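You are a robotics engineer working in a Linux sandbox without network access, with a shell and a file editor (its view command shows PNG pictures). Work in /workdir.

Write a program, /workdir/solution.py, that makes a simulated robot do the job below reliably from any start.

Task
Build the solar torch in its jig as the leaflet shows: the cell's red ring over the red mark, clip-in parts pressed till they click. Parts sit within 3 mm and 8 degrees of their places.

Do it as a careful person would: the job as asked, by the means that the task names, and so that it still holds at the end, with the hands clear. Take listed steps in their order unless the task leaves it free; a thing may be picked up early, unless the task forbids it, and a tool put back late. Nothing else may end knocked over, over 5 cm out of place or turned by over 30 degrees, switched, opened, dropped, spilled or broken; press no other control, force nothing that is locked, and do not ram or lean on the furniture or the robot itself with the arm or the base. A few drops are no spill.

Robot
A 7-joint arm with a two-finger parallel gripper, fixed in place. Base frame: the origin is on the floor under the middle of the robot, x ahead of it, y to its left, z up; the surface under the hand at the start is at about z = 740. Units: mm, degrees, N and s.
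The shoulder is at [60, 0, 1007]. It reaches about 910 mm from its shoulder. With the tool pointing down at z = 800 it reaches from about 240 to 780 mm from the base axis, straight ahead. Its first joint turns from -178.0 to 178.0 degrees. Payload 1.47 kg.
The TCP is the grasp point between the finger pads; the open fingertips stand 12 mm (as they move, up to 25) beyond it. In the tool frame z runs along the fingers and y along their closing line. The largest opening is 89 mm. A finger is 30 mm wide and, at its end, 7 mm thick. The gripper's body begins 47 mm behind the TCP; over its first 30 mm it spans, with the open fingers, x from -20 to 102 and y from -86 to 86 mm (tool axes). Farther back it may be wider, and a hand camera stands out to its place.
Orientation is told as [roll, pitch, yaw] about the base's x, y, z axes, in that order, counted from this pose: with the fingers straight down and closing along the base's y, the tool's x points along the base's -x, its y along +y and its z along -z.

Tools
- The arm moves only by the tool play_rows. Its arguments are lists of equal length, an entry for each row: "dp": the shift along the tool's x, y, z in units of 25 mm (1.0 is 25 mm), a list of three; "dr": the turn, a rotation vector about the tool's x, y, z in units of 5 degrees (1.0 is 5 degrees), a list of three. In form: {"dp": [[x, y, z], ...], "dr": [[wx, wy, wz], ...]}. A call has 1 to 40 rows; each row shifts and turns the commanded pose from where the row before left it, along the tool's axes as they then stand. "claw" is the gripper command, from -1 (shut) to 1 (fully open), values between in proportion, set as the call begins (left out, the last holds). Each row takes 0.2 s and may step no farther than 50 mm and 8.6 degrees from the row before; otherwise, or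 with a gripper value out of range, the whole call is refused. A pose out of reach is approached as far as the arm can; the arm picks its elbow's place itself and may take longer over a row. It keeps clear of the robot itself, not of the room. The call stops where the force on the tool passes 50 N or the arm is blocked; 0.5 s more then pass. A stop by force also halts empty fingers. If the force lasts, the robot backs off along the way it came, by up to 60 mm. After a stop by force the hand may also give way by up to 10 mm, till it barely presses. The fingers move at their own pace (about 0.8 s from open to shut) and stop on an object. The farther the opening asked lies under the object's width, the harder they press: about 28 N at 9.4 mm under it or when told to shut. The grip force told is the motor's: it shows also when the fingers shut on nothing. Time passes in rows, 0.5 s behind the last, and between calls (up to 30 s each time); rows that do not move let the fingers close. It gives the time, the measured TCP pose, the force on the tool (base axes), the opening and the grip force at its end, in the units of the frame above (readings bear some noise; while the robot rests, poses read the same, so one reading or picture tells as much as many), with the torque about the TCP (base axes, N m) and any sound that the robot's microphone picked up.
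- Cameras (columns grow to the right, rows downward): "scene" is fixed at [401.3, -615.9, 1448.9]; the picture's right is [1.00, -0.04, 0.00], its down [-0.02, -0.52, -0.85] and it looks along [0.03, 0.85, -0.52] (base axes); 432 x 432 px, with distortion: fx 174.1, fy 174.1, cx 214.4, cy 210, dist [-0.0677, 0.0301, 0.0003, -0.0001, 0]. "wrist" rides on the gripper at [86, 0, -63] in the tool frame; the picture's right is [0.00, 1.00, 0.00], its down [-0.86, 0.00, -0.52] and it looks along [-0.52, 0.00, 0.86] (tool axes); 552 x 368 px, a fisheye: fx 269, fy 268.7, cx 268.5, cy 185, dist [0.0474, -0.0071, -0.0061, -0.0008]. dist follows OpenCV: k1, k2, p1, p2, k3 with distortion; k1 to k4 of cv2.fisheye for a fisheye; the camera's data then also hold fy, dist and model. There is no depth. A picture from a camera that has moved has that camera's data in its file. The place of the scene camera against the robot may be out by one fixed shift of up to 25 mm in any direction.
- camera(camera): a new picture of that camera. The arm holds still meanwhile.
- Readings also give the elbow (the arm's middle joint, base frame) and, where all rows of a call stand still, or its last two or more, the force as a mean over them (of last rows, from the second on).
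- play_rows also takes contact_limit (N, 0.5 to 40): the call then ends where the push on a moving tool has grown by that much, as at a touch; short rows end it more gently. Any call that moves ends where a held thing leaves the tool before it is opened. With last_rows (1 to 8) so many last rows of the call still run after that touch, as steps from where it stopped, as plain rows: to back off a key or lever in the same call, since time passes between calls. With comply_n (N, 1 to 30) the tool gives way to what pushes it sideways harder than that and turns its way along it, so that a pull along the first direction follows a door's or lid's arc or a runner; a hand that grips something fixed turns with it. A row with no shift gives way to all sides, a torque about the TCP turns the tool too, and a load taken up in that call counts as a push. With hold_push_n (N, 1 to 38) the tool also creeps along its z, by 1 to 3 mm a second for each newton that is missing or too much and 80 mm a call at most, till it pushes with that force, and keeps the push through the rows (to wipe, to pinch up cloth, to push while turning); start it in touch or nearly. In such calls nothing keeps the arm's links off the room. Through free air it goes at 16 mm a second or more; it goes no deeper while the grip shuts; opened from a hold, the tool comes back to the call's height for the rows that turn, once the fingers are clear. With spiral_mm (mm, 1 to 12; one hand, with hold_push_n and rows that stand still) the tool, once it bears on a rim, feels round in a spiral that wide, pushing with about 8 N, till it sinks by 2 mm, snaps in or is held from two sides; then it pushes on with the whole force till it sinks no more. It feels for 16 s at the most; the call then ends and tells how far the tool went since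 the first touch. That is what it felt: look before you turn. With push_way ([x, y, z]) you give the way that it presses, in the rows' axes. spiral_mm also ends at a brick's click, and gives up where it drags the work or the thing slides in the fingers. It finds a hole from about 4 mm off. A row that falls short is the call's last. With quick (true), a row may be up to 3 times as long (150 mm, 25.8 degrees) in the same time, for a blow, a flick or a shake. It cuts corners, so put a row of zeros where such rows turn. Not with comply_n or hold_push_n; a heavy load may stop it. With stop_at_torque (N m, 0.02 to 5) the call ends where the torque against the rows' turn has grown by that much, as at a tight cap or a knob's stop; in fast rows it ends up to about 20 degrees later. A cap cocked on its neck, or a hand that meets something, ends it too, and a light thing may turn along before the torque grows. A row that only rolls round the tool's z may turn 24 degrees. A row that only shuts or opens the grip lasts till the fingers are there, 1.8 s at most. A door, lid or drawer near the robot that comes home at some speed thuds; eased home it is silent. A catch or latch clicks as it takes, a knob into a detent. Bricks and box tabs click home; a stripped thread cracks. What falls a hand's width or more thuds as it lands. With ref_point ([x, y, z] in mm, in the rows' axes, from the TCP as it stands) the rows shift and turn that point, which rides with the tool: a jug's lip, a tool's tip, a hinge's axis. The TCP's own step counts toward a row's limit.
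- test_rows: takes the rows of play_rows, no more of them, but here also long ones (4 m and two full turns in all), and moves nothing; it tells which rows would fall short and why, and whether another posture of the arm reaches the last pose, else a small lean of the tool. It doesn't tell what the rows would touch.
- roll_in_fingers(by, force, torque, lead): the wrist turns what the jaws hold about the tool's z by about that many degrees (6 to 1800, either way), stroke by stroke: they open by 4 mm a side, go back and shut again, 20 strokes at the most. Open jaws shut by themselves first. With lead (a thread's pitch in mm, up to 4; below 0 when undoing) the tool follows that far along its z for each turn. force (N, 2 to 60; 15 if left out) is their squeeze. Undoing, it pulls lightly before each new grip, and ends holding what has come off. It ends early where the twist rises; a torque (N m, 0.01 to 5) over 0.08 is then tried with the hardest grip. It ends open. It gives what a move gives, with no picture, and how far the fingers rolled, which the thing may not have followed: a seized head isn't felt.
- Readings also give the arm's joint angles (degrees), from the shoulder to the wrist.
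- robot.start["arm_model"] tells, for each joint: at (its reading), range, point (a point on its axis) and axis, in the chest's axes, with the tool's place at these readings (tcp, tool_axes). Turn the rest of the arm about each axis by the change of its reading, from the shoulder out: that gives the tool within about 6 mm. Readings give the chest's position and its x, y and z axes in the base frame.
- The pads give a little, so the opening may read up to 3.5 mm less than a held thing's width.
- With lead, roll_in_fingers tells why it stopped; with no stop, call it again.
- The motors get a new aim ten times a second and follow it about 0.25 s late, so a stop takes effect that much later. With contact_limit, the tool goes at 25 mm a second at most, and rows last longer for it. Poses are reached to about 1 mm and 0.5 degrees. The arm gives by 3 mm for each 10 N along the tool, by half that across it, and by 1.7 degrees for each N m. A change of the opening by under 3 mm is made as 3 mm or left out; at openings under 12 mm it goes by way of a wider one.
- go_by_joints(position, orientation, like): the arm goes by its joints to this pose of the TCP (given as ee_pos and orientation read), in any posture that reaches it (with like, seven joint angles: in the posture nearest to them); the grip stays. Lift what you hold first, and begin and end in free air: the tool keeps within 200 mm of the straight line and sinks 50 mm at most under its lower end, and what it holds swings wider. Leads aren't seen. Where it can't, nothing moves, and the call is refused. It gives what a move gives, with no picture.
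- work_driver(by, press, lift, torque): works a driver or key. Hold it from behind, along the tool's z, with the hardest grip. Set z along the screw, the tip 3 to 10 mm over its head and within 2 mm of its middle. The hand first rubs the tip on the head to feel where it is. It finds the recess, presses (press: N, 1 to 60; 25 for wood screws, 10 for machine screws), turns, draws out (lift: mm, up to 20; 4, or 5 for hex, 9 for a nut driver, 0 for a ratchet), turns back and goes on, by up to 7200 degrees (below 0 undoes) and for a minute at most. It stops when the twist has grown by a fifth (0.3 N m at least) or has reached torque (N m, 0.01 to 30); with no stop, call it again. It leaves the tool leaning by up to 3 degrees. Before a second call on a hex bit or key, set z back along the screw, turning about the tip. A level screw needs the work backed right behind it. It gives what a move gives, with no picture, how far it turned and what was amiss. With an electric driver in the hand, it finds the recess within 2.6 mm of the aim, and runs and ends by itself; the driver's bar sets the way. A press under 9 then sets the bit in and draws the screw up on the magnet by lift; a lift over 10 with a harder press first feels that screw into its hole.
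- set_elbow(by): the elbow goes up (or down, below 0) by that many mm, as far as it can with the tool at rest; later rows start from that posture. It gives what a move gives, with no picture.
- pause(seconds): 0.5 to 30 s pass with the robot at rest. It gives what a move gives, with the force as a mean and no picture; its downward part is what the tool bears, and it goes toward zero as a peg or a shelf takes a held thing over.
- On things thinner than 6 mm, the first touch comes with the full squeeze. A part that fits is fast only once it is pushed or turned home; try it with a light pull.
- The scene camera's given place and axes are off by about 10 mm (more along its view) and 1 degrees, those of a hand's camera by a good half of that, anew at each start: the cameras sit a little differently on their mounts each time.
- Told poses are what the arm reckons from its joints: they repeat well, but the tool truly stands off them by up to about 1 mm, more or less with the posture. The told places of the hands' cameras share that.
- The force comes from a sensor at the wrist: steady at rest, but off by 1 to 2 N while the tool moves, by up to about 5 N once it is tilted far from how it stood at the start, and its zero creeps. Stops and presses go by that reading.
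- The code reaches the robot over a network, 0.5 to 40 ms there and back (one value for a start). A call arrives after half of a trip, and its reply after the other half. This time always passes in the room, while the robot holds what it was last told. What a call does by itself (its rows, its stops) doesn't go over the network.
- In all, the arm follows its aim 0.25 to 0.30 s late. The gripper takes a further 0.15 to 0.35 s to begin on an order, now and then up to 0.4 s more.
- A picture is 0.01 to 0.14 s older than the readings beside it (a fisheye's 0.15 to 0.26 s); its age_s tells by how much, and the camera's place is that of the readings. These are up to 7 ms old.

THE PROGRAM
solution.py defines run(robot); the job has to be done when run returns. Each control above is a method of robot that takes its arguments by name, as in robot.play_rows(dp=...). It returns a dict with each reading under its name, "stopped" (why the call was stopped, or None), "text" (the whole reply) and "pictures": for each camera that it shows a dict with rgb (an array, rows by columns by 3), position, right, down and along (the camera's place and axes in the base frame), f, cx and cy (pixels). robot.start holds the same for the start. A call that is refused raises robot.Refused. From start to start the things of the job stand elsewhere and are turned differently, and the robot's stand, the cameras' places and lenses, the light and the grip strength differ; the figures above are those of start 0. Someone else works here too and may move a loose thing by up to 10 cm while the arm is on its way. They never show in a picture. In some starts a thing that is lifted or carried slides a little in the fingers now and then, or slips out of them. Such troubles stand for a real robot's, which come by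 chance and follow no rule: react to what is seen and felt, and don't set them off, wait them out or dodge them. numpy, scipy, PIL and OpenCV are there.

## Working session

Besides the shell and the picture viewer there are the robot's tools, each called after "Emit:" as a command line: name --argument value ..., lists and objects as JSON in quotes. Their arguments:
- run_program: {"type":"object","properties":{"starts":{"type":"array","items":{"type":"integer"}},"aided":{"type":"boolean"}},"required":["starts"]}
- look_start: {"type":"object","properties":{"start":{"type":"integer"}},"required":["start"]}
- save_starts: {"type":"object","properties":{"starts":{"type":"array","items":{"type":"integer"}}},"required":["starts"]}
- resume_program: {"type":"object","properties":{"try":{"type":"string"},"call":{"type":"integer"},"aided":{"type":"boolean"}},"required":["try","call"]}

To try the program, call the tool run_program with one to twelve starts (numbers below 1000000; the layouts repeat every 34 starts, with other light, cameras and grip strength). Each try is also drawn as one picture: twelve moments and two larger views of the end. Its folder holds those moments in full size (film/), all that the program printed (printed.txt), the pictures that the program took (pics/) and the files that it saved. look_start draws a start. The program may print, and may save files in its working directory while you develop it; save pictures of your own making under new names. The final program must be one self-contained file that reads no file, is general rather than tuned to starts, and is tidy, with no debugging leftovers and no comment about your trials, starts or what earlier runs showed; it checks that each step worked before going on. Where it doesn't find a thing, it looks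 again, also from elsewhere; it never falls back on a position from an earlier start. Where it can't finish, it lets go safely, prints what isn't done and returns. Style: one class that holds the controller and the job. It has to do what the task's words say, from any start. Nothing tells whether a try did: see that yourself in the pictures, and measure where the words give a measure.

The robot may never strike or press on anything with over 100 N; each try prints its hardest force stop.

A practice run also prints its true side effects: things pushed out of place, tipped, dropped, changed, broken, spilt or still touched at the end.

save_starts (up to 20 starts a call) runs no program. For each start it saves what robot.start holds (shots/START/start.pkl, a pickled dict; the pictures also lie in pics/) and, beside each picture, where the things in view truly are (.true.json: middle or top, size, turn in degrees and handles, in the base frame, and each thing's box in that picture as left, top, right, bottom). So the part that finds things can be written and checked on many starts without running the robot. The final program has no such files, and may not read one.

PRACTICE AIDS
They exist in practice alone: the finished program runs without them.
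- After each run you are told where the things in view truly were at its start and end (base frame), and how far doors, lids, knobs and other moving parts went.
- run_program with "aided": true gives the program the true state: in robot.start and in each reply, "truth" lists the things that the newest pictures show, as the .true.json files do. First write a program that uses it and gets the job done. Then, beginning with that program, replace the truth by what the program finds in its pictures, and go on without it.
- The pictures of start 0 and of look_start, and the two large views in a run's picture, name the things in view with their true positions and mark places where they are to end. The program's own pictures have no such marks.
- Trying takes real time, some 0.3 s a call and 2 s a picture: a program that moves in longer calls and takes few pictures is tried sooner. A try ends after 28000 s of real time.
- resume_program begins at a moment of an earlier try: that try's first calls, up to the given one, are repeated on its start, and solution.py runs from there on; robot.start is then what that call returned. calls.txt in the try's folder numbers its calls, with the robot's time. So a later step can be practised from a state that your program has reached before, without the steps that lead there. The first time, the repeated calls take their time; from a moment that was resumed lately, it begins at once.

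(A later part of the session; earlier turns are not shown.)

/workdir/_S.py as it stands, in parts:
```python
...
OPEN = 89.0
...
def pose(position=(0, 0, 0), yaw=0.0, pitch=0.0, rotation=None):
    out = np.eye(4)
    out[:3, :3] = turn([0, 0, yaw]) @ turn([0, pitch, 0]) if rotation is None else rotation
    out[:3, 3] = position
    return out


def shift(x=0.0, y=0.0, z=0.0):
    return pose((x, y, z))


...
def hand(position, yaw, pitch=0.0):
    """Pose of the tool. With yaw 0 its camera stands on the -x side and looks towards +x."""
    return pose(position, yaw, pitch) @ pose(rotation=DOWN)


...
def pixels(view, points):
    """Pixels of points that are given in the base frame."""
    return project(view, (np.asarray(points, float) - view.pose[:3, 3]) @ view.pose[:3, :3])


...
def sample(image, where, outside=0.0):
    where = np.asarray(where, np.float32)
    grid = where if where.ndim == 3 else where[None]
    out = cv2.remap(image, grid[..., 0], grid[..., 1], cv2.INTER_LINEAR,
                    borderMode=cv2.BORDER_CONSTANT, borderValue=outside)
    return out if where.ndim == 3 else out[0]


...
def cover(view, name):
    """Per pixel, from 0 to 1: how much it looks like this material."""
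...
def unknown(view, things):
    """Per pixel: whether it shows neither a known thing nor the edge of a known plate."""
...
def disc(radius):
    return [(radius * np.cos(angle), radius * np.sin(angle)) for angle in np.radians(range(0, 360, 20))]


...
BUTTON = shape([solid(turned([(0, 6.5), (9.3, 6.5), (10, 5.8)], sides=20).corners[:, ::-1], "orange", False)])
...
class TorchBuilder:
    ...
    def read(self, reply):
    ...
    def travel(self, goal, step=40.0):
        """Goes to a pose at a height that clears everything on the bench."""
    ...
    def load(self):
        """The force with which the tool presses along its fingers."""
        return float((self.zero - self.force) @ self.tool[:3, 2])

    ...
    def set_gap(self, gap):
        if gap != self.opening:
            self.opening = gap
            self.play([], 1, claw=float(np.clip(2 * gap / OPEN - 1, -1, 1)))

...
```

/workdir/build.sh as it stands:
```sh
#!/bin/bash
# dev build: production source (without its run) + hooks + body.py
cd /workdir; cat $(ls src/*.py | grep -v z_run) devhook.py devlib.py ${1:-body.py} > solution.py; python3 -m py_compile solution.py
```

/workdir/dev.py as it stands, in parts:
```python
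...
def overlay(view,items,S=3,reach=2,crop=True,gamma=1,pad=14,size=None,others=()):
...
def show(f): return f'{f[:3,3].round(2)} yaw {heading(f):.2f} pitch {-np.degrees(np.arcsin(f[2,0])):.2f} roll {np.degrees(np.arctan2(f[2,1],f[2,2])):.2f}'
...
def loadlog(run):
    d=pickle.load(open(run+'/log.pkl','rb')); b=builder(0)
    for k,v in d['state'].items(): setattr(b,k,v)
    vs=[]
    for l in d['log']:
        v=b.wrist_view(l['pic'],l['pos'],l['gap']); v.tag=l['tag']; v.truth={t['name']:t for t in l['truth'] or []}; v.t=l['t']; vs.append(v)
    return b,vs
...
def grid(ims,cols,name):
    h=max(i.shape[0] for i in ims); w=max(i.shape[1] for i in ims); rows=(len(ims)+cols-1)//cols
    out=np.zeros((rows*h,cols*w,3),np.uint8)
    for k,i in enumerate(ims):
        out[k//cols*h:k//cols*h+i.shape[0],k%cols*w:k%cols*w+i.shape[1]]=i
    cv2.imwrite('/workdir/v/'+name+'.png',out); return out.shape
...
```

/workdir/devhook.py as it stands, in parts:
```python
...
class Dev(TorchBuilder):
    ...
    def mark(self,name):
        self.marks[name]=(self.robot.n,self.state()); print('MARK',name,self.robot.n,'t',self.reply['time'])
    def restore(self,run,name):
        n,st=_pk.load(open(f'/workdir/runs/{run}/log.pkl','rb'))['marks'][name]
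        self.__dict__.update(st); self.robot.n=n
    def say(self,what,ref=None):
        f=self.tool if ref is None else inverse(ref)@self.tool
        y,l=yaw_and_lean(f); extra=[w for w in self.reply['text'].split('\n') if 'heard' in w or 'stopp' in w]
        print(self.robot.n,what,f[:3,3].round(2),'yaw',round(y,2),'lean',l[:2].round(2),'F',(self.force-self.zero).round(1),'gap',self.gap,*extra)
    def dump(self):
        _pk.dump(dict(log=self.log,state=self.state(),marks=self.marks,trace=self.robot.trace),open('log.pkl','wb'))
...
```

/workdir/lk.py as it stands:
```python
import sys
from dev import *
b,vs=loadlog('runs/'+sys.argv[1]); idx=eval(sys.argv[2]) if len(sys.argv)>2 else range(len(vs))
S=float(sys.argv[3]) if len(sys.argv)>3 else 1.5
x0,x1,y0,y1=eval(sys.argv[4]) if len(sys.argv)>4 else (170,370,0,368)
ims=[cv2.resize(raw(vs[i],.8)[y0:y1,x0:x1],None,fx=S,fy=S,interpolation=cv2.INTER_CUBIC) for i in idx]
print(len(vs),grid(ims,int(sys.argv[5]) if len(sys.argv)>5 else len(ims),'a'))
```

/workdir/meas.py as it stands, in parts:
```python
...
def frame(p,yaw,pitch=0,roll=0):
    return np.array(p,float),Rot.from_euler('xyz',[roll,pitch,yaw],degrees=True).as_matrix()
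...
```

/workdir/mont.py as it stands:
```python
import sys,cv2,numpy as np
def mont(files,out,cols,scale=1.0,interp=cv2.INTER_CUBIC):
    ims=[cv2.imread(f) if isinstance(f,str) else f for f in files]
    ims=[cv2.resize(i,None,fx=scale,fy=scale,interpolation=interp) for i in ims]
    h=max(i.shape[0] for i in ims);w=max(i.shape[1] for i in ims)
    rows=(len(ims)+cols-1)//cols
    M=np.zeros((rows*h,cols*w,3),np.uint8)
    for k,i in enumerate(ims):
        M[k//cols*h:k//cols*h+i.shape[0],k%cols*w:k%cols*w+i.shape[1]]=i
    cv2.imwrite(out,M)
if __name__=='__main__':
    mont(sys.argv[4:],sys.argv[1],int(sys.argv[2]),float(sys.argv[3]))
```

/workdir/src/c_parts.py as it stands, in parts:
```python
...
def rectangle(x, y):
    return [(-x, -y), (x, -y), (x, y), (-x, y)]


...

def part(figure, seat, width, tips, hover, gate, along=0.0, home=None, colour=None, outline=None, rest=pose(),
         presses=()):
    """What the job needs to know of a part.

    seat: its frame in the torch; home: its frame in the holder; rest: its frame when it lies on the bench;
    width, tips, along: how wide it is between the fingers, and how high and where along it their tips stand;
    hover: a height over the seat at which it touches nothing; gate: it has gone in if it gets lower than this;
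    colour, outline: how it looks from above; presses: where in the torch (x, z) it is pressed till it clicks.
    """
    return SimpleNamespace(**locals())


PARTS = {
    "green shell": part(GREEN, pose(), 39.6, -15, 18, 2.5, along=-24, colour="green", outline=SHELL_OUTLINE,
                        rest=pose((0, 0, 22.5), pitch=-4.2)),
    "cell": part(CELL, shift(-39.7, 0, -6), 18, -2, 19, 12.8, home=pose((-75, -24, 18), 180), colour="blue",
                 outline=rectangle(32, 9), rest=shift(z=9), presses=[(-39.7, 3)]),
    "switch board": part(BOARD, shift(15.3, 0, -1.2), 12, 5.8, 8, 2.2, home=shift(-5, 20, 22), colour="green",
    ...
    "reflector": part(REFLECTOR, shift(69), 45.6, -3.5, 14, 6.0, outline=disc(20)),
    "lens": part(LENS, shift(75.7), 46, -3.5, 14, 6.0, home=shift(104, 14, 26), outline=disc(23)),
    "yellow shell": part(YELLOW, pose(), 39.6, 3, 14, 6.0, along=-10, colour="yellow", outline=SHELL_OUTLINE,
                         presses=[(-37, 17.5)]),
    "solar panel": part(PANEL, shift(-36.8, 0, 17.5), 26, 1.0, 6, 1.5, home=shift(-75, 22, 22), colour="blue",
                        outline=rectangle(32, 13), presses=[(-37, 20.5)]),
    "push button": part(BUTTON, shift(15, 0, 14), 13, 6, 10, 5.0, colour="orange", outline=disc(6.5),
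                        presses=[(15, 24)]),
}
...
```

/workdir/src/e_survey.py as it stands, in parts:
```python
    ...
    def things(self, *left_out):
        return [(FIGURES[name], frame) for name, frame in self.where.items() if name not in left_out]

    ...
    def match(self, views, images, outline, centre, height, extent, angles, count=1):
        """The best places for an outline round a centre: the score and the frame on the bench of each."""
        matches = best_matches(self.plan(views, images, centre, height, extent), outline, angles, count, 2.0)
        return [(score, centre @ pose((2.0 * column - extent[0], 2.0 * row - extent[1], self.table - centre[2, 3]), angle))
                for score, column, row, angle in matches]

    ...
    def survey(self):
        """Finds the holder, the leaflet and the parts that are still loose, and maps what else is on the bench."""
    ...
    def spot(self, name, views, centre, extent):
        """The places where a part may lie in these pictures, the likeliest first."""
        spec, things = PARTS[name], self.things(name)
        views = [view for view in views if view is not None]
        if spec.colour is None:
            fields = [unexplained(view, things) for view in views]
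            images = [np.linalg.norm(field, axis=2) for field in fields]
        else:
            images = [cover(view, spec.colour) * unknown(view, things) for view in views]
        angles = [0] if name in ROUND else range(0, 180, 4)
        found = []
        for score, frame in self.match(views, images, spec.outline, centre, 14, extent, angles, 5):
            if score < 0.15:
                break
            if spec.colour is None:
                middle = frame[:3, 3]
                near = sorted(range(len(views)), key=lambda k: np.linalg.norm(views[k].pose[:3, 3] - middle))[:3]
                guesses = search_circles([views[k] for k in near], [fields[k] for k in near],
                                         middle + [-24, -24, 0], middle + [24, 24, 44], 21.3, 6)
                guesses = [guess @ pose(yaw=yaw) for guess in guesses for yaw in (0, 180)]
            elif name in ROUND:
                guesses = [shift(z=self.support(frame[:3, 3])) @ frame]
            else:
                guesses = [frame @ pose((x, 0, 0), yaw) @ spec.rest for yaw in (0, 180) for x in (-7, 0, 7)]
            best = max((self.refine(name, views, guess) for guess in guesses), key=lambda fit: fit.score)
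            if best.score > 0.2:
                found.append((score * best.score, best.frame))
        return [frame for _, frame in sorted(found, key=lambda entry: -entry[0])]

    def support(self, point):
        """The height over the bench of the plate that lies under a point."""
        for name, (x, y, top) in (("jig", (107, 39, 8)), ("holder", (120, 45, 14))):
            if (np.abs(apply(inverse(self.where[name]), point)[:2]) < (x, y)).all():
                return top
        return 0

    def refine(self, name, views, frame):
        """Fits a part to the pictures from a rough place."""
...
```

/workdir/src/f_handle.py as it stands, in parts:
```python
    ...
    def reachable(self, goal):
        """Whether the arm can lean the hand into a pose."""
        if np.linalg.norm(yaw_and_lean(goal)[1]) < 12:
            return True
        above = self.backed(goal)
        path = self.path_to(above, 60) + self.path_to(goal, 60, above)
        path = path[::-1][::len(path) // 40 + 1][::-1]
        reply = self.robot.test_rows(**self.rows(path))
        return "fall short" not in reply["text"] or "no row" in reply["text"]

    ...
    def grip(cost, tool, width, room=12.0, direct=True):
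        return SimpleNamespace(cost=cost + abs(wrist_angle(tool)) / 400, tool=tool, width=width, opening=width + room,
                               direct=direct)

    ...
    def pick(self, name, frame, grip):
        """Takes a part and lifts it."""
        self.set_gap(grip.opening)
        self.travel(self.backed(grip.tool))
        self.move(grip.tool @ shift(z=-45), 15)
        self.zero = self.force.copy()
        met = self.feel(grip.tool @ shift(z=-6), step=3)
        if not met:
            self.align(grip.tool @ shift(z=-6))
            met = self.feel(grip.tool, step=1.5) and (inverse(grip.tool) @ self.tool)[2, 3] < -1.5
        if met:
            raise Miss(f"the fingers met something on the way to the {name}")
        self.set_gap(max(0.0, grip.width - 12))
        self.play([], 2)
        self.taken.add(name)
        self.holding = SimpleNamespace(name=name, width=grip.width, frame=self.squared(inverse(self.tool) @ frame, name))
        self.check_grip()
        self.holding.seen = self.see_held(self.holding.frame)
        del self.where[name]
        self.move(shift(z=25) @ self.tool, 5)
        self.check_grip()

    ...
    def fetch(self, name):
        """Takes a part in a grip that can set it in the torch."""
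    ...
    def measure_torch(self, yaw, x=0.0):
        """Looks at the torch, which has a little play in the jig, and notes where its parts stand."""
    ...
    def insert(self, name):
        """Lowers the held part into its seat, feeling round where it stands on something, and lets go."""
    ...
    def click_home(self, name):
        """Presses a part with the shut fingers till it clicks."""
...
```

View /workdir/v/a.png

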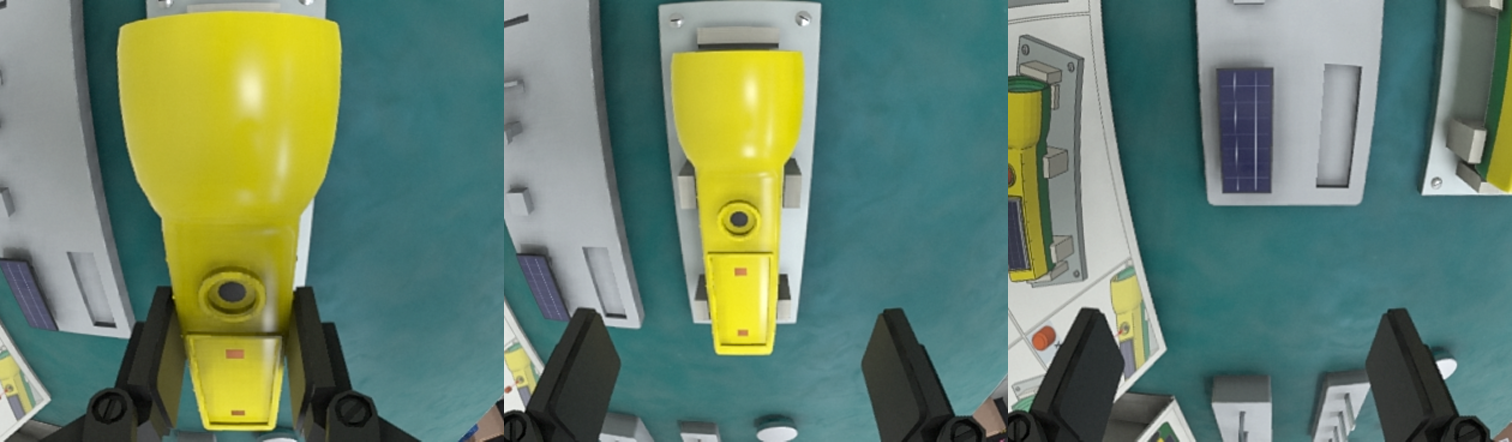

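```bash
cd /workdir && python3 - <<'E'
import re
p='src/c_parts.py'; s=open(p).read()
s=s.replace('''rest=pose(),
         presses=()):''','''rest=pose(),
         presses=(), squeeze=12.0):''')
s=s.replace('''26, 1.0, 6, 1.5, home=shift(-75, 22, 22), colour="blue",
                        outline=rectangle(32, 13), presses=[(-37, 20.5)])''','''26, -0.7, 8, 5.0, home=shift(-75, 22, 22), colour="blue",
                        outline=rectangle(32, 13), presses=[(-37, 20.5)], squeeze=4.0)''')
s=s.replace('46, -3.5, 14, 6.0, home','46, -3.5, 14, 7.0, home')
open(p,'w').write(s)
p='src/f_handle.py'; s=open(p).read()
s=s.replace('self.set_gap(max(0.0, grip.width - 12))','self.set_gap(grip.width - PARTS[name].squeeze)')
s=s.replace('''        return "fall short" not in reply["text"] or "no row" in reply["text"]''','''        return "would fall short" not in reply''')
open(p,'w').write(s)
E
cat > body.py <<'E'
def run(robot):
    b=Dev(robot); b.restore('018_start5','yellow shell')
    try:
        name='solar panel'
        b.fetch(name); b.say('held'); print(b.reply['finger_force'])
        b.mark('panel held')
        b.insert(name); b.say('released')
        b.set_gap(OPEN); b.measure_torch(180,-20); b.measure_torch(90,-37)
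        b.mark('panel laid')
        b.set_gap(0); b.travel(b.torch@hand((-37,0,60),180))
        b.click_home(name); b.done.append(name)
        b.set_gap(OPEN); b.measure_torch(180,-20); b.measure_torch(90,-37)
        b.mark(name)
    finally:
        b.dump()
E
./build.sh
```

```text
(no output)
```

Emit:
resume_program --try "018_start5" --call 302 --aided true

```text
start 5: the program ran to its end; ended at 577 s after 44 calls; force stops 0; side effects: none; picture: runs/019_start5/film.png
truly, at the start (base frame, mm): green torch shell middle [654.0, 245.0, 751.0], turned 3.0 degrees; switch board middle [700.0, 72.0, 769.0], turned -92.0 degrees; reflector cup middle [633.0, 320.0, 753.0], turned -168.0 degrees; torch lens middle [689.0, -37.0, 766.0], turned -92.0 degrees; torch cell middle [658.0, 143.0, 758.0], turned 88.0 degrees; yellow torch shell middle [652.0, -127.0, 753.0], turned -177.0 degrees; narrow solar panel middle [704.0, 142.0, 764.0], turned -92.0 degrees; push button middle [715.0, -14.0, 759.0], turned -49.0 degrees; blue terminal block middle [552.0, -229.0, 755.0], turned -90.0 degrees; yellow fuse middle [552.0, -279.0, 755.0], turned -90.0 degrees; relay middle [607.0, -230.0, 761.0], turned -90.0 degrees; green terminal block middle [552.0, -330.0, 755.0], turned 90.0 degrees; grey terminal block middle [607.0, -279.0, 755.0], turned -90.0 degrees; component holder middle [607.0, -280.0, 746.0], turned -90.0 degrees; relay middle [607.0, -330.0, 761.0], turned 90.0 degrees; capacitor middle [662.0, -230.0, 765.0], turned -90.0 degrees
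truly, at the end (base frame, mm): green torch shell middle [556.0, 78.0, 768.0], turned -90.0 degrees; yellow torch shell middle [556.0, 78.0, 793.0], turned -90.0 degrees; narrow solar panel middle [556.0, 115.0, 799.0], turned -91.0 degrees; torch parts holder middle [680.0, 67.0, 759.0], turned -92.0 degrees; torch leaflet middle [876.0, 120.0, 873.0], turned -92.0 degrees; mirror disc middle [522.0, 386.0, 748.0], turned -90.0 degrees; light bar middle [617.0, 404.0, 769.0], turned -90.0 degrees; thumb bolt middle [723.0, 401.0, 814.0], turned -90.0 degrees; light bar middle [617.0, 446.0, 769.0], turned -90.0 degrees; relay middle [607.0, -230.0, 761.0], turned -90.0 degrees; blue terminal block middle [552.0, -229.0, 755.0], turned -90.0 degrees; lantern globe middle [522.0, 468.0, 777.0], turned -90.0 degrees; capacitor middle [662.0, -230.0, 765.0], turned -90.0 degrees; thumb bolt middle [723.0, 453.0, 814.0], turned -90.0 degrees; light bar holder middle [617.0, 467.0, 749.0], turned -90.0 degrees; light bar middle [617.0, 488.0, 769.0], turned -90.0 degrees
   grip solar panel 7.3 (True, 26, 38, (88.49561129718536, array([ 0., -0.,  0.])))
313 held [703.7 141.3 812.4] yaw 88.1 lean [0.  0.1] F [-0.   0.2  0. ] gap 26.0
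18.4
MARK panel held 313 t 505.2
   held [ 0.06 -0.11  0.23] yaw 0.02 pitch 1.12 roll 0.01 0.73 slide [0.04 0.01 0.07] yaw 0.03 pitch -0.09 roll 0.00 0.96
   lowered 0 0 [0.23 0.17 1.97] yaw 0.03 pitch -0.19 roll 0.00 None
324 released [555.8 115.1 860.1] yaw 89.9 lean [-0.1  0. ] F [-0.1 -0.   0.1] gap 35.3
   torch [-2.02  0.05 40.  ] yaw 0.03 pitch -0.00 roll 0.00 0.37
   torch [-0.36 -0.61 40.  ] yaw 0.18 pitch -0.00 roll 0.00 0.45
MARK panel laid 329 t 536.5
   pressed solar panel -0.2 True 3 -1.4 [-0.4  0.4]
   torch [-1.03 -0.13 40.  ] yaw 0.06 pitch -0.00 roll 0.00 0.45
   torch [ 0.16 -0.67 40.  ] yaw 0.26 pitch -0.00 roll 0.00 0.62
MARK solar panel 346 t 577.3
```

```bash
cd /workdir && python3 lk.py 019_start5 "[1,2,3,4,5,6]" 2.2 "(160,380,60,368)" 3; python3 - <<'E'
import pickle
d=pickle.load(open('/workdir/runs/019_start5/log.pkl','rb'))
for n,k,kw,r in d['trace']:
    if n>315: print(n,k,kw,r['ee_pos'],r.get('mean force',r['force']),r['finger_gap'],r['finger_force'],r['stopped'],r.get('heard'))
for l in d['log']:
    print([t for t in l['truth'] if 'panel' in t['name']])
E
```

```text
7 (1356, 1452, 3)
316 play_rows {'contact_limit': 3.0} [556.1, 115.7, 830.2] [0.25, 0.42, -0.22] 26.0 18.1 None None
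317 play_rows {} [555.3, 114.8, 831.3] [0.3, 0.48, -0.21] 26.0 18.7 None None
318 play_rows {} [555.9, 115.5, 830.2] [0.39, 0.41, -0.18] 26.0 18.1 None None
319 play_rows {} [556.0, 115.4, 831.2] [0.41, 0.49, -0.27] 26.0 18.1 None None
320 play_rows {'contact_limit': 3.0} [555.9, 115.2, 824.7] [0.4, 0.4, 0.6] 26.0 18.0 stopped in row 9: the force on the tool changed by as much as was asked; the commanded pose now lies on the row's line, as far along as the tool got None
321 play_rows {} [555.9, 115.2, 824.7] [0.36, 0.44, 0.4] 26.0 18.7 None None
322 play_rows {} [555.9, 115.2, 824.7] [0.29, 0.38, 0.34] 26.0 18.2 None None
323 play_rows {'claw': -0.2134831460674157} [555.9, 115.2, 824.7] [0.4, 0.37, 0.0] 35.3 0.1 None None
324 play_rows {} [555.8, 115.1, 860.1] [0.34, 0.44, -0.19] 35.3 0.1 None None
325 play_rows {'claw': 1.0} [555.8, 115.1, 860.1] [0.38, 0.49, -0.27] 88.8 0.1 None None
326 play_rows {} [555.2, 119.7, 861.1] [0.34, 0.4, -0.12] 88.8 0.0 None None
328 play_rows {} [576.7, 115.5, 861.3] [0.38, 0.96, -0.44] 88.8 0.0 None None
330 play_rows {'claw': -1.0} [576.9, 115.5, 861.4] [0.34, 0.69, -0.44] 0.0 23.0 None None
331 play_rows {} [555.0, 113.9, 841.8] [0.27, 0.66, -0.56] 0.0 22.6 None None
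332 play_rows {} [555.6, 114.9, 839.6] [0.35, 0.6, -0.31] 0.0 22.3 None None
333 play_rows {'contact_limit': 3.0} [556.0, 115.1, 825.8] [0.3, 0.7, 0.7] 0.0 22.3 stopped in row 17: the force on the tool changed by as much as was asked; the commanded pose now lies on the row's line, as far along as the tool got None
334 play_rows {} [556.0, 115.1, 825.8] [0.22, 0.67, 0.51] 0.0 21.6 None None
335 play_rows {} [554.8, 114.9, 825.9] [0.83, 0.72, 3.19] 0.0 21.8 None None
336 play_rows {} [555.7, 114.9, 825.4] [-0.21, 0.97, 8.87] 0.0 22.2 None None
337 play_rows {} [555.8, 114.9, 825.2] [-1.08, 0.25, 12.56] 0.0 22.5 None None
338 play_rows {} [555.5, 114.7, 824.0] [-2.22, 1.21, 16.76] 0.0 21.7 None snap
339 play_rows {} [555.8, 114.8, 823.9] [-3.7, 0.76, 23.84] 0.0 22.4 None None
340 play_rows {} [554.6, 114.9, 824.4] [0.24, 0.27, 0.44] 0.0 21.9 None None
341 play_rows {} [555.0, 115.1, 838.5] [0.03, 0.46, -0.37] 0.0 22.8 None None
342 play_rows {'claw': 1.0} [555.0, 115.1, 838.5] [0.11, 0.44, -0.41] 88.8 0.1 None None
343 play_rows {} [554.6, 118.4, 861.3] [0.15, 0.5, -0.29] 88.8 0.1 None None
345 play_rows {} [577.3, 114.7, 861.6] [0.04, 0.49, -0.27] 88.8 0.1 None None
[{'name': 'narrow solar panel', 'centre': [704.0, 141.0, 764.0], 'size': [64.0, 26.0, 3.0], 'yaw': -92.0, 'tilt': 0, 'foot_top_z': [762.0, 765.0]}]
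[{'name': 'narrow solar panel', 'centre': [704.0, 141.0, 764.0], 'size': [64.0, 26.0, 3.0], 'yaw': -92.0, 'tilt': 0, 'foot_top_z': [762.0, 765.0]}]
[{'name': 'narrow solar panel', 'centre': [556.0, 115.0, 829.0], 'size': [64.0, 26.0, 3.0], 'yaw': -90.0, 'tilt': 0, 'foot_top_z': [827.0, 831.0]}]
[{'name': 'narrow solar panel', 'centre': [557.0, 115.0, 800.0], 'size': [64.0, 26.0, 3.0], 'yaw': -90.0, 'tilt': 0, 'foot_top_z': [798.0, 801.0]}]
[{'name': 'narrow solar panel', 'centre': [557.0, 115.0, 800.0], 'size': [64.0, 26.0, 3.0], 'yaw': -90.0, 'tilt': 0, 'foot_top_z': [798.0, 801.0]}]
[{'name': 'narrow solar panel', 'centre': [556.0, 115.0, 799.0], 'size': [64.0, 26.0, 3.0], 'yaw': -91.0, 'tilt': 0, 'foot_top_z': [797.0, 800.0]}]
[{'name': 'narrow solar panel', 'centre': [556.0, 115.0, 799.0], 'size': [64.0, 26.0, 3.0], 'yaw': -91.0, 'tilt': 0, 'foot_top_z': [797.0, 800.0]}]
```

View /workdir/v/a.png

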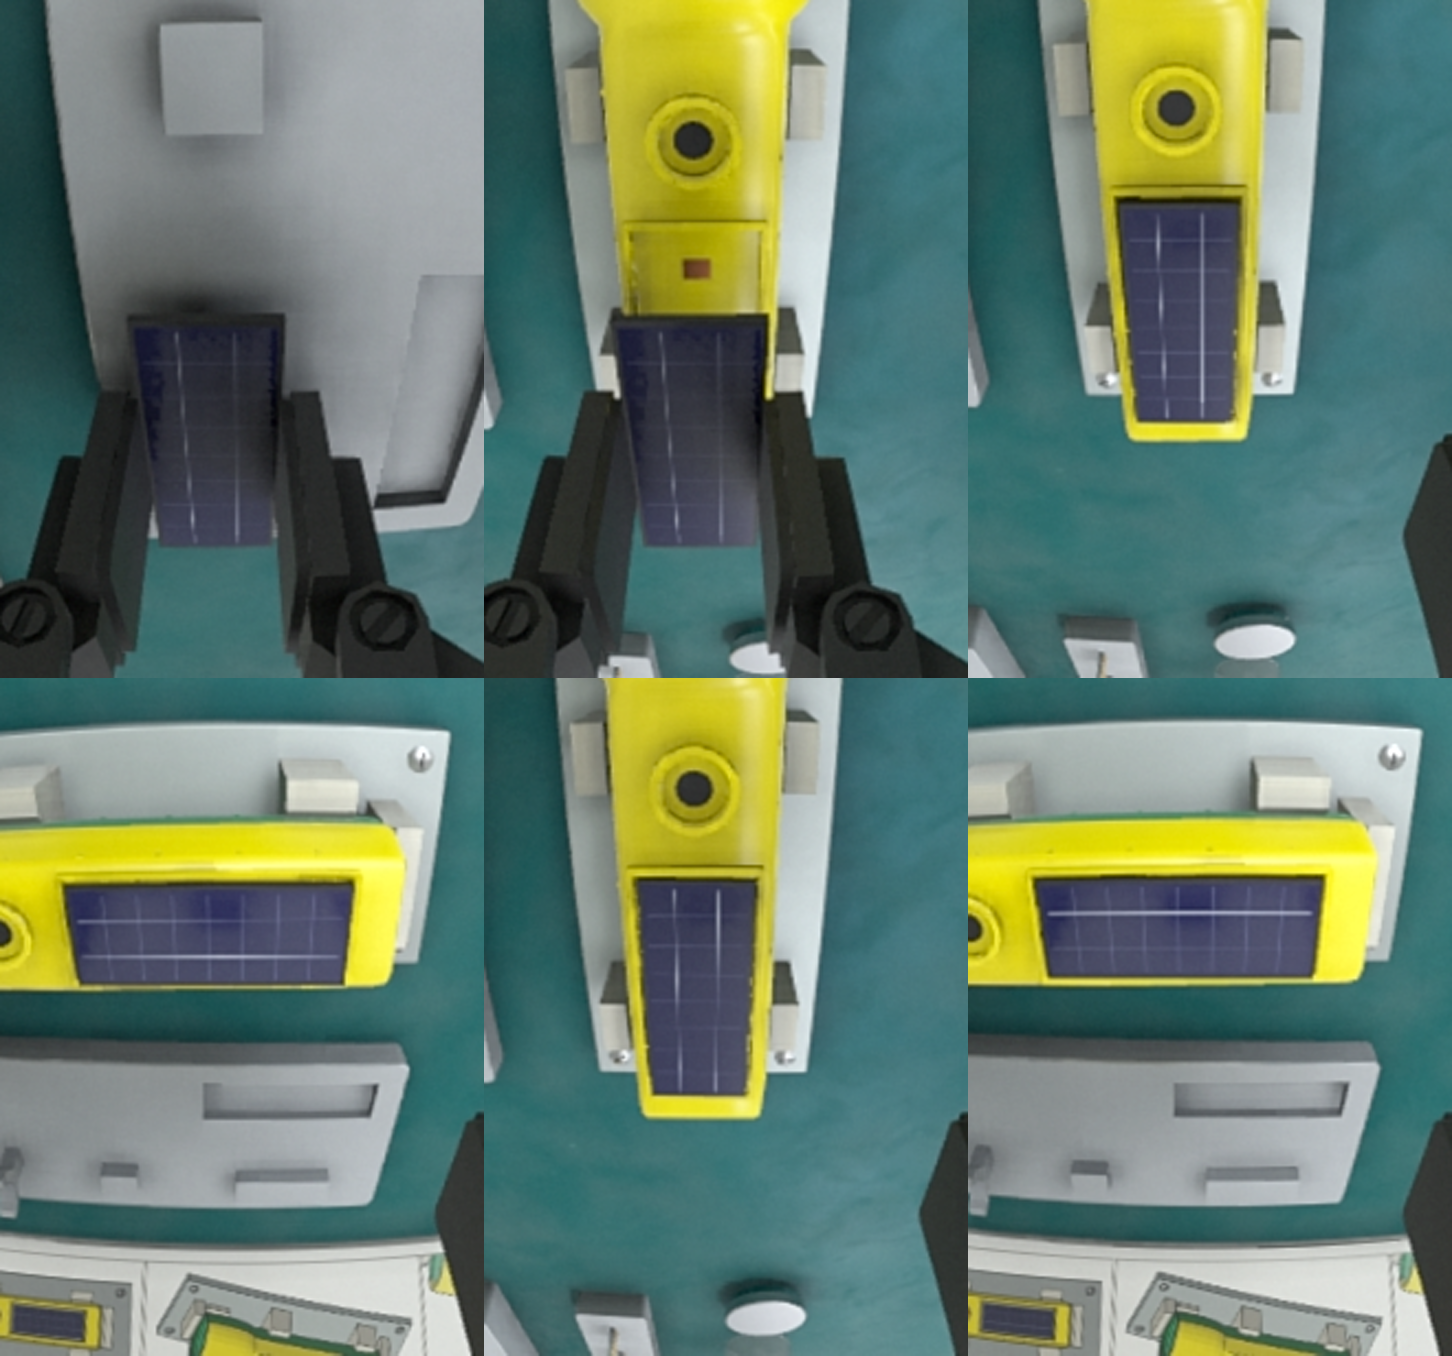

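```bash
cd /workdir && python3 - <<'E'
import json,glob,collections,numpy as np
c=collections.Counter(); sz={}
rows=[]
for s in range(34):
    T={}
    for f in glob.glob(f'shots/{s}/pics/*.true.json'):
        d=json.load(open(f)); d=d if isinstance(d,list) else d.get('things',d)
        for t in d: T[(t['name'],tuple(t['centre']))]=t
    for n in {k[0] for k in T}: c[n]+=1
    for k,t in T.items(): sz[k[0]]=t['size']
    J=[t for k,t in T.items() if 'jig' in k[0] and 'torch' in k[0]]
    if not J: print(s,'nojig'); continue
    J=J[0]; a=np.radians(J['yaw']); R=np.array([[np.cos(a),np.sin(a)],[-np.sin(a),np.cos(a)]])
    out=[]
    for nm in ('push button','reflector cup','green torch shell','yellow torch shell','torch parts holder'):
        t=[t for k,t in T.items() if k[0]==nm]
        out.append(' '.join(str((R@(np.array(x['centre'][:2])-J['centre'][:2])).round().astype(int).tolist()+[int(x['centre'][2]-740)]).replace(' ','')+('t%d'%x['tilt'] if nm[0] in 'pr' else '') for x in t) or '-')
    print(s,'B',out[0],'R',out[1],'G',out[2],'Y',out[3],'H',out[4])
print({k:(v,sz[k]) for k,v in c.items()})
E
python3 lk.py 018_start5 "[9,10,11]" 1.0 "(0,552,0,368)"
```

```text
0 nojig
1 nojig
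2 nojig
3 nojig
4 nojig
5 nojig
6 nojig
7 nojig
8 nojig
9 nojig
10 nojig
11 nojig
12 nojig
13 nojig
14 nojig
15 nojig
16 nojig
17 nojig
18 nojig
19 nojig
20 nojig
21 nojig
22 nojig
23 nojig
24 nojig
25 nojig
26 nojig
27 nojig
28 nojig
29 nojig
30 nojig
31 nojig
32 nojig
33 nojig
{'torch lens': (31, [3.0, 46.0, 46.0]), 'reflector cup': (34, [27.0, 46.0, 46.0]), 'yellow torch shell': (34, [166.0, 54.0, 26.0]), 'green torch shell': (34, [166.0, 54.0, 30.0]), 'switch board': (34, [31.0, 27.0, 14.0]), 'mirror disc': (21, [49.0, 49.0, 17.0]), 'narrow solar panel': (34, [64.0, 26.0, 3.0]), 'torch cell': (34, [65.0, 18.0, 18.0]), 'capacitor': (12, [18.0, 18.0, 34.0]), 'green terminal block': (11, [20.0, 13.0, 22.0]), 'push button': (18, [13.0, 13.0, 10.0]), 'blue terminal block': (13, [20.0, 13.0, 22.0]), 'grey terminal block': (12, [20.0, 13.0, 22.0]), 'relay': (13, [29.0, 13.0, 26.0]), 'component holder': (11, [152.0, 156.0, 12.0]), 'yellow fuse': (13, [19.0, 5.0, 19.0]), 'lantern globe': (16, [49.0, 49.0, 74.0]), 'light bar': (14, [12.0, 3.0, 52.0]), 'thumb bolt': (11, [22.0, 22.0, 140.0]), 'light bar holder': (7, [170.0, 44.0, 18.0]), 'lamp core': (10, [29.0, 29.0, 38.0]), 'torch parts holder': (5, [240.0, 90.0, 38.0])}
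43 (368, 1656, 3)
```

View /workdir/v/a.png

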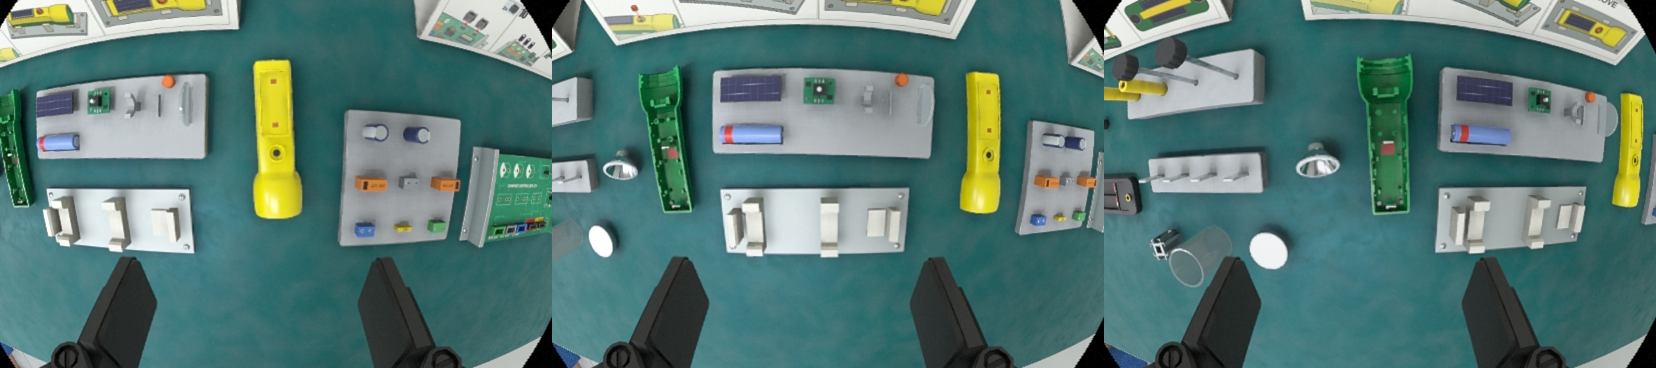

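```bash
cd /workdir && cat > t1.py <<'E'
from dev import *
for run in sorted(glob.glob('runs/01[01]_start*')):
    b,vs=loadlog(run); out={}
    for v in vs[9:12]:
        for l in [v.truth]:
            for n in ('push button','relay'):
                if n in l:
                    t=l[n]; p=np.array([*t['centre'][:2],t['foot_top_z'][1]+b.table-740-1]); u=pixels(v,p[None])
                    c=sample(cv2.GaussianBlur(v.rgb,(0,0),.7)+4,u)[0]
                    if c[0]>c[2]*1.3: out.setdefault(n,[]).append(f'{c[0]/c[1]:.1f}/{c[0]/c[2]:.1f}')
    print(run,out)
E
python3 t1.py
```

```text
runs/010_start0 {'push button': ['1.9/3.1', '1.9/3.0', '2.1/4.0'], 'relay': ['1.8/4.6', '1.8/4.6']}
runs/010_start1 {'push button': ['2.1/4.7', '2.0/3.8', '2.0/4.3'], 'relay': ['1.8/4.5', '1.8/4.9']}
runs/010_start33 {'push button': ['2.1/3.7', '2.0/3.2', '2.3/5.2'], 'relay': ['1.9/5.5', '1.9/5.3']}
runs/011_start14 {'push button': ['2.2/5.2', '2.0/4.1', '2.1/4.3'], 'relay': ['1.8/4.9', '1.9/5.2']}
runs/011_start18 {'push button': ['1.9/3.6', '2.0/4.0'], 'relay': ['1.7/4.4', '1.8/4.5']}
runs/011_start19 {'push button': ['2.2/4.9', '2.2/4.8', '1.9/3.3'], 'relay': ['1.8/4.6', '1.8/4.9']}
runs/011_start2 {'push button': ['2.0/3.7', '1.9/3.2', '2.1/4.4'], 'relay': ['1.8/4.7', '1.8/4.9']}
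runs/011_start22 {'push button': ['2.2/5.4', '2.2/5.1', '2.1/4.5'], 'relay': ['1.9/5.1', '1.9/5.5']}
runs/011_start25 {'push button': ['2.2/4.9', '2.1/4.7', '2.2/5.1'], 'relay': ['1.8/4.8', '1.9/4.9']}
runs/011_start26 {'push button': ['2.1/4.4', '2.0/4.0', '1.7/2.5'], 'relay': ['1.8/4.5', '1.8/4.7']}
runs/011_start27 {'push button': ['2.3/5.7', '2.2/5.5', '2.2/5.0'], 'relay': ['1.8/4.9', '1.9/5.9']}
runs/011_start3 {'push button': ['2.2/5.1', '2.0/3.5', '2.2/4.8'], 'relay': ['1.9/5.5', '1.9/5.6']}
runs/011_start30 {'push button': ['2.2/5.1', '2.0/3.7', '2.2/4.9'], 'relay': ['1.8/4.3', '1.8/4.9']}
runs/011_start5 {'push button': ['2.1/4.8', '2.0/4.1', '2.1/4.4'], 'relay': ['1.8/4.5', '1.8/4.6']}
runs/011_start9 {'push button': ['1.7/2.7', '2.1/4.4'], 'relay': ['1.7/3.5', '1.8/4.5']}
```

```bash
cd /workdir && python3 - <<'E'
p='src/e_survey.py'; s=open(p).read()
s=s.replace('''        spec, things = PARTS[name], self.things(name)
''','''        spec, things = PARTS[name], self.things(name, *("holder", "jig", "lens", "reflector") * (name == "push button"))
''')
open(p,'w').write(s)
E
cat > t1.py <<'E'
from dev import *
for run in sorted(glob.glob('runs/01[01]_start*')):
    b,vs=loadlog(run); b.where={}; b.done=[]; b.taken=set(); b.leads={}
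    b.overview=lambda: vs[9:12]
    b.survey(); t=b.truth['push button']['centre']
    views=vs[9:12]; things=b.things('push button',"holder", "jig", "lens", "reflector")
    images=[cover(v,'orange')*unknown(v,things) for v in views]
    out=[]
    for sc,f in b.match(views,images,disc(6.5),b.jig@shift(y=50),14,(340,240),[0],4):
        fit=b.refine('push button',views,shift(z=b.support(f[:3,3]))@f)
        out.append(f'{sc:.2f}*{fit.score:.2f} d{np.linalg.norm(fit.frame[:2,3]-t[:2]):.0f}')
    print(run[5:],out, 'chosen',round(np.linalg.norm(b.where['push button'][:2,3]-t[:2])))
E
python3 t1.py
cat > body.py <<'E'
def run(robot):
    b=Dev(robot); b.restore('019_start5','solar panel')
    try:
        name='push button'; del b.where[name]
        b.fetch(name); b.say('held'); print(b.reply['finger_force'])
        b.mark('button held')
        b.insert(name); b.say('released')
        b.set_gap(OPEN); b.measure_torch(180,15); b.measure_torch(90,15)
        b.mark('button laid')
        b.set_gap(0); b.travel(b.torch@hand((15,0,70),180))
        b.click_home(name); b.done.append(name)
        b.set_gap(OPEN); b.measure_torch(180,15); b.measure_torch(90,15)
        b.mark(name)
    finally:
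        b.dump()
E
./build.sh
```

```text
010_start0 ['0.74*0.90 d2', '0.67*0.44 d345', '0.64*0.45 d362', '0.08*0.48 d384'] chosen 2
010_start1 ['0.62*0.51 d161', '0.59*0.46 d179', '0.55*0.86 d1', '0.09*0.48 d201'] chosen 1
010_start33 ['0.76*0.80 d1', '0.69*0.38 d322', '0.65*0.48 d337', '0.08*0.52 d360'] chosen 1
011_start14 ['0.71*0.43 d219', '0.70*0.96 d1', '0.66*0.42 d236', '0.07*0.50 d257'] chosen 1
011_start18 ['0.62*0.42 d531', '0.61*0.90 d1', '0.60*0.43 d548', '0.07*0.47 d571'] chosen 1
011_start19 ['0.82*0.85 d1', '0.71*0.40 d227', '0.64*0.47 d243', '0.09*0.47 d266'] chosen 1
011_start2 ['0.64*0.41 d362', '0.62*0.47 d379', '0.49*0.88 d1', '0.08*0.48 d402'] chosen 1
011_start22 ['0.70*0.42 d113', '0.66*0.47 d127', '0.58*0.91 d1', '0.08*0.47 d149'] chosen 1
011_start25 ['0.71*0.44 d304', '0.67*0.32 d320', '0.57*0.83 d1', '0.08*0.50 d340'] chosen 1
011_start26 ['0.68*0.84 d2', '0.66*0.49 d205', '0.61*0.45 d220', '0.13*0.47 d241'] chosen 2
011_start27 ['0.71*0.42 d254', '0.65*0.40 d269', '0.58*0.92 d2', '0.00*0.10 d219'] chosen 2
011_start3 ['0.83*0.86 d0', '0.72*0.41 d235', '0.67*0.47 d252', '0.07*0.45 d274'] chosen 0
011_start30 ['0.71*0.91 d1', '0.65*0.48 d139', '0.61*0.48 d152', '0.00*0.11 d112'] chosen 1
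011_start5 ['0.65*0.37 d238', '0.63*0.56 d252', '0.62*0.69 d2', '0.14*0.23 d269'] chosen 2
011_start9 ['0.61*0.31 d555', '0.58*0.37 d572', '0.56*0.41 d5', '0.00*0.00 d428'] chosen 5
```

Emit:
resume_program --try "019_start5" --call 346 --aided true

```text
start 5: the program crashed; ended at 623 s after 22 calls; force stops 0; side effects: pt button is still touched; picture: runs/020_start5/film.png
truly, at the start (base frame, mm): green torch shell middle [654.0, 245.0, 751.0], turned 3.0 degrees; switch board middle [700.0, 72.0, 769.0], turned -92.0 degrees; reflector cup middle [633.0, 320.0, 753.0], turned -168.0 degrees; torch lens middle [689.0, -37.0, 766.0], turned -92.0 degrees; torch cell middle [658.0, 143.0, 758.0], turned 88.0 degrees; yellow torch shell middle [652.0, -127.0, 753.0], turned -177.0 degrees; narrow solar panel middle [704.0, 142.0, 764.0], turned -92.0 degrees; push button middle [715.0, -14.0, 759.0], turned -49.0 degrees; blue terminal block middle [552.0, -229.0, 755.0], turned -90.0 degrees; yellow fuse middle [552.0, -279.0, 755.0], turned -90.0 degrees; relay middle [607.0, -230.0, 761.0], turned -90.0 degrees; green terminal block middle [552.0, -330.0, 755.0], turned 90.0 degrees; grey terminal block middle [607.0, -279.0, 755.0], turned -90.0 degrees; component holder middle [607.0, -280.0, 746.0], turned -90.0 degrees; relay middle [607.0, -330.0, 761.0], turned 90.0 degrees; capacitor middle [662.0, -230.0, 765.0], turned -90.0 degrees
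truly, at the end (base frame, mm): green torch shell middle [556.0, 78.0, 768.0], turned -90.0 degrees; yellow torch shell middle [556.0, 78.0, 793.0], turned -90.0 degrees; narrow solar panel middle [556.0, 115.0, 799.0], turned -91.0 degrees; push button middle [714.0, -17.0, 759.0], turned -46.0 degrees; torch parts holder middle [680.0, 67.0, 759.0], turned -92.0 degrees; torch leaflet middle [876.0, 120.0, 873.0], turned -92.0 degrees; capacitor middle [662.0, -230.0, 765.0], turned -90.0 degrees; relay middle [607.0, -230.0, 761.0], turned -90.0 degrees; blue terminal block middle [552.0, -229.0, 755.0], turned -90.0 degrees; component holder middle [607.0, -280.0, 746.0], turned -90.0 degrees; thumb bolt middle [723.0, 401.0, 814.0], turned -90.0 degrees; light bar middle [617.0, 404.0, 769.0], turned -90.0 degrees; mirror disc middle [522.0, 386.0, 748.0], turned -90.0 degrees
   grip push button 3.3 (True, 13, 25, (150.1094465604596, array([ 0., -0.,  0.])))
Traceback (most recent call last):
  File "solution.py", line 1323, in run
    b.fetch(name); b.say('held'); print(b.reply['finger_force'])
    ~~~~~~~^^^^^^
  File "solution.py", line 1209, in fetch
    self.pick(name, frame, grip)
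    ~~~~~~~~~^^^^^^^^^^^^^^^^^^^
  File "solution.py", line 1128, in pick
    self.check_grip()
    ~~~~~~~~~~~~~~~^^
  File "solution.py", line 1148, in check_grip
    raise Miss(f"the {held.name} is not between the fingers")
<run_path>.Miss: the push button is not between the fingers
```

```bash
cd /workdir && cat > tr.py <<'E'
import pickle,sys
d=pickle.load(open(f'/workdir/runs/{sys.argv[1]}/log.pkl','rb'))
a,b=(int(sys.argv[2]),int(sys.argv[3])) if len(sys.argv)>3 else (d['trace'][-int(sys.argv[2])][0],9999)
for n,k,kw,r in d['trace']:
    if a<=n<=b and 'ee_pos' in r: print(n,k[:4],{a:round(b,2) if isinstance(b,float) else b for a,b in kw.items()},r['ee_pos'],r['orientation'],r.get('mean force',r['force']),r['finger_gap'],r['finger_force'],(r['stopped'] or '')[:70],r.get('heard') or '')
print([(i,l['n'],l['tag'].split('/')[0]) for i,l in enumerate(d['log']) if a-30<=l['n']<=b])
E
python3 tr.py 020_start5 8; python3 - <<'E'
import sys; sys.path.insert(0,'/workdir')
from dev import *
b,vs=loadlog('/workdir/runs/020_start5'); f=b.where['push button']; print(show(f),b.table)
grid([overlay(v,[(BUTTON,f)],S=8,pad=25,size=(500,500)) for v in vs[-2:]],2,'a')
E
```

```text
361 play {} [713.2, -14.0, 791.4] [0.0, 0.2, 149.9] [-0.07, 0.24, -0.27] 24.9 0.0  
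362 play {} [713.9, -13.2, 791.8] [0.0, -0.2, 150.3] [0.11, 0.41, -0.37] 24.9 0.1  
363 play {} [712.9, -13.7, 791.7] [0.0, 0.2, 149.8] [-0.02, 0.16, -0.35] 24.9 0.1  
364 play {} [714.4, -13.8, 792.1] [-0.1, -0.3, 150.3] [0.07, 0.2, -0.24] 24.9 0.1  
365 play {} [713.7, -13.2, 791.8] [0.0, 0.3, 150.3] [-0.02, 0.27, -0.38] 24.9 0.1  
366 play {'contact_limit': 3.0} [713.5, -13.7, 785.9] [0.0, 0.3, 150.3] [0.11, 0.38, -0.34] 24.9 0.0  
367 play {'claw': -0.98} [714.2, -14.3, 788.3] [-0.1, 0.0, 149.8] [0.0, 0.02, 1.71] 0.0 21.8  
368 play {} [714.2, -14.3, 788.3] [-0.1, 0.0, 149.8] [0.05, -0.26, 3.18] 0.0 21.9  
[(0, 348, 'overview'), (1, 350, 'overview'), (2, 352, 'overview'), (3, 354, 'view_of'), (4, 356, 'view_of')]
[713.52 -13.5  754.73] yaw -89.89 pitch -0.00 roll 0.00 741.0838353777806
```

View /workdir/v/a.png

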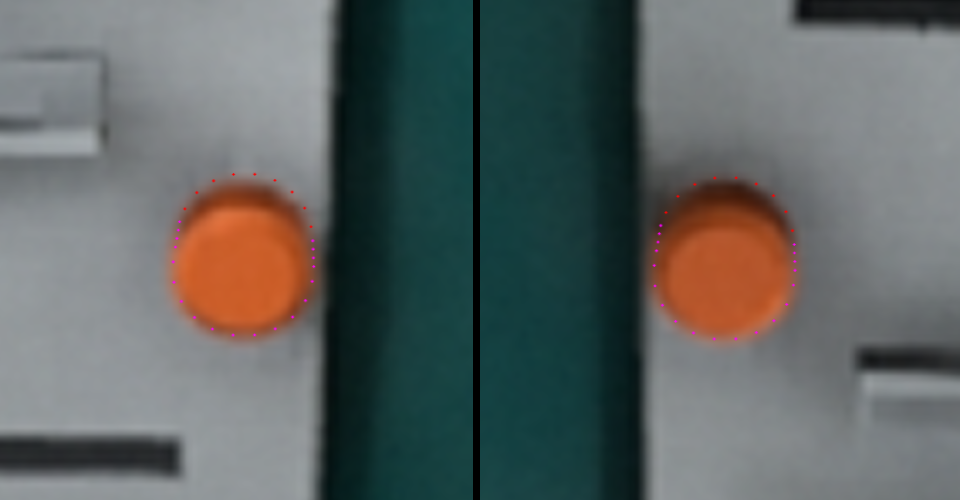

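```bash
cd /workdir && python3 - <<'E'
p='src/c_parts.py'; s=open(p).read()
s=s.replace('''13, 6, 10, 5.0, colour="orange", outline=disc(6.5),
                        presses=[(15, 24)])''','''13, 2, 14, 8.0, colour="orange", outline=disc(6.5),
                        presses=[(15, 24)], squeeze=4.0)''')
open(p,'w').write(s)
E
./build.sh
```

```text
(no output)
```

Emit:
resume_program --try "019_start5" --call 346 --aided true

```text
start 5: the program ran to its end; ended at 688 s after 52 calls; force stops 0; side effects: none; picture: runs/021_start5/film.png
truly, at the start (base frame, mm): green torch shell middle [654.0, 245.0, 751.0], turned 3.0 degrees; switch board middle [700.0, 72.0, 769.0], turned -92.0 degrees; reflector cup middle [633.0, 320.0, 753.0], turned -168.0 degrees; torch lens middle [689.0, -37.0, 766.0], turned -92.0 degrees; torch cell middle [658.0, 143.0, 758.0], turned 88.0 degrees; yellow torch shell middle [652.0, -127.0, 753.0], turned -177.0 degrees; narrow solar panel middle [704.0, 142.0, 764.0], turned -92.0 degrees; push button middle [715.0, -14.0, 759.0], turned -49.0 degrees; blue terminal block middle [552.0, -229.0, 755.0], turned -90.0 degrees; yellow fuse middle [552.0, -279.0, 755.0], turned -90.0 degrees; relay middle [607.0, -230.0, 761.0], turned -90.0 degrees; green terminal block middle [552.0, -330.0, 755.0], turned 90.0 degrees; grey terminal block middle [607.0, -279.0, 755.0], turned -90.0 degrees; component holder middle [607.0, -280.0, 746.0], turned -90.0 degrees; relay middle [607.0, -330.0, 761.0], turned 90.0 degrees; capacitor middle [662.0, -230.0, 765.0], turned -90.0 degrees
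truly, at the end (base frame, mm): green torch shell middle [556.0, 78.0, 768.0], turned -90.0 degrees; yellow torch shell middle [556.0, 78.0, 793.0], turned -90.0 degrees; narrow solar panel middle [556.0, 115.0, 799.0], turned -91.0 degrees; push button middle [556.0, 63.0, 802.0], turned -109.0 degrees; torch parts holder middle [680.0, 67.0, 759.0], turned -92.0 degrees; torch leaflet middle [876.0, 120.0, 873.0], turned -92.0 degrees; relay middle [607.0, -230.0, 761.0], turned -90.0 degrees; blue terminal block middle [552.0, -229.0, 755.0], turned -90.0 degrees; capacitor middle [662.0, -230.0, 765.0], turned -90.0 degrees; mirror disc middle [522.0, 386.0, 748.0], turned -90.0 degrees; light bar middle [617.0, 404.0, 769.0], turned -90.0 degrees; yellow fuse middle [552.0, -279.0, 755.0], turned -90.0 degrees; grey terminal block middle [607.0, -279.0, 755.0], turned -90.0 degrees; component holder middle [607.0, -280.0, 746.0], turned -90.0 degrees; capacitor middle [662.0, -280.0, 765.0], turned 90.0 degrees; thumb bolt middle [723.0, 401.0, 814.0], turned -90.0 degrees
   grip push button 2.0 (True, 13, 25, (150.1094465604596, array([ 0., -0.,  0.])))
367 held [713.4 -13.7 807.3] yaw 149.8 lean [-0.09  0.05] F [-0.2 -0.  -0.3] gap 12.9
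16.3
MARK button held 367 t 620.4
   held [-0.32  0.03 -0.13] yaw 0.00 pitch -0.04 roll -0.00 0.4 slide [-0.06 -0.   -0.02] yaw 0.00 pitch -0.02 roll 0.00 0.4
   lowered 0 0 [-0.61 -0.32  6.27] yaw 0.03 pitch -0.10 roll 0.00 None
378 released [555.4  61.1 863.5] yaw 90.4 lean [0.2 0. ] F [-0.   0.1  0. ] gap 21.6
   torch [-1.21 -0.13 40.  ] yaw 0.17 pitch -0.00 roll 0.00 0.5
   torch [-0.64 -0.51 40.  ] yaw -0.13 pitch -0.00 roll 0.00 0.44
MARK button laid 383 t 651.8
   pressed push button 3.3 True 4 2.0 [ 0.6 -0.1]
   torch [-1.08 -0.15 40.  ] yaw 0.06 pitch -0.00 roll 0.00 0.52
   torch [-0.65 -0.6  40.  ] yaw -0.12 pitch -0.00 roll 0.00 0.48
MARK push button 398 t 688.2
```

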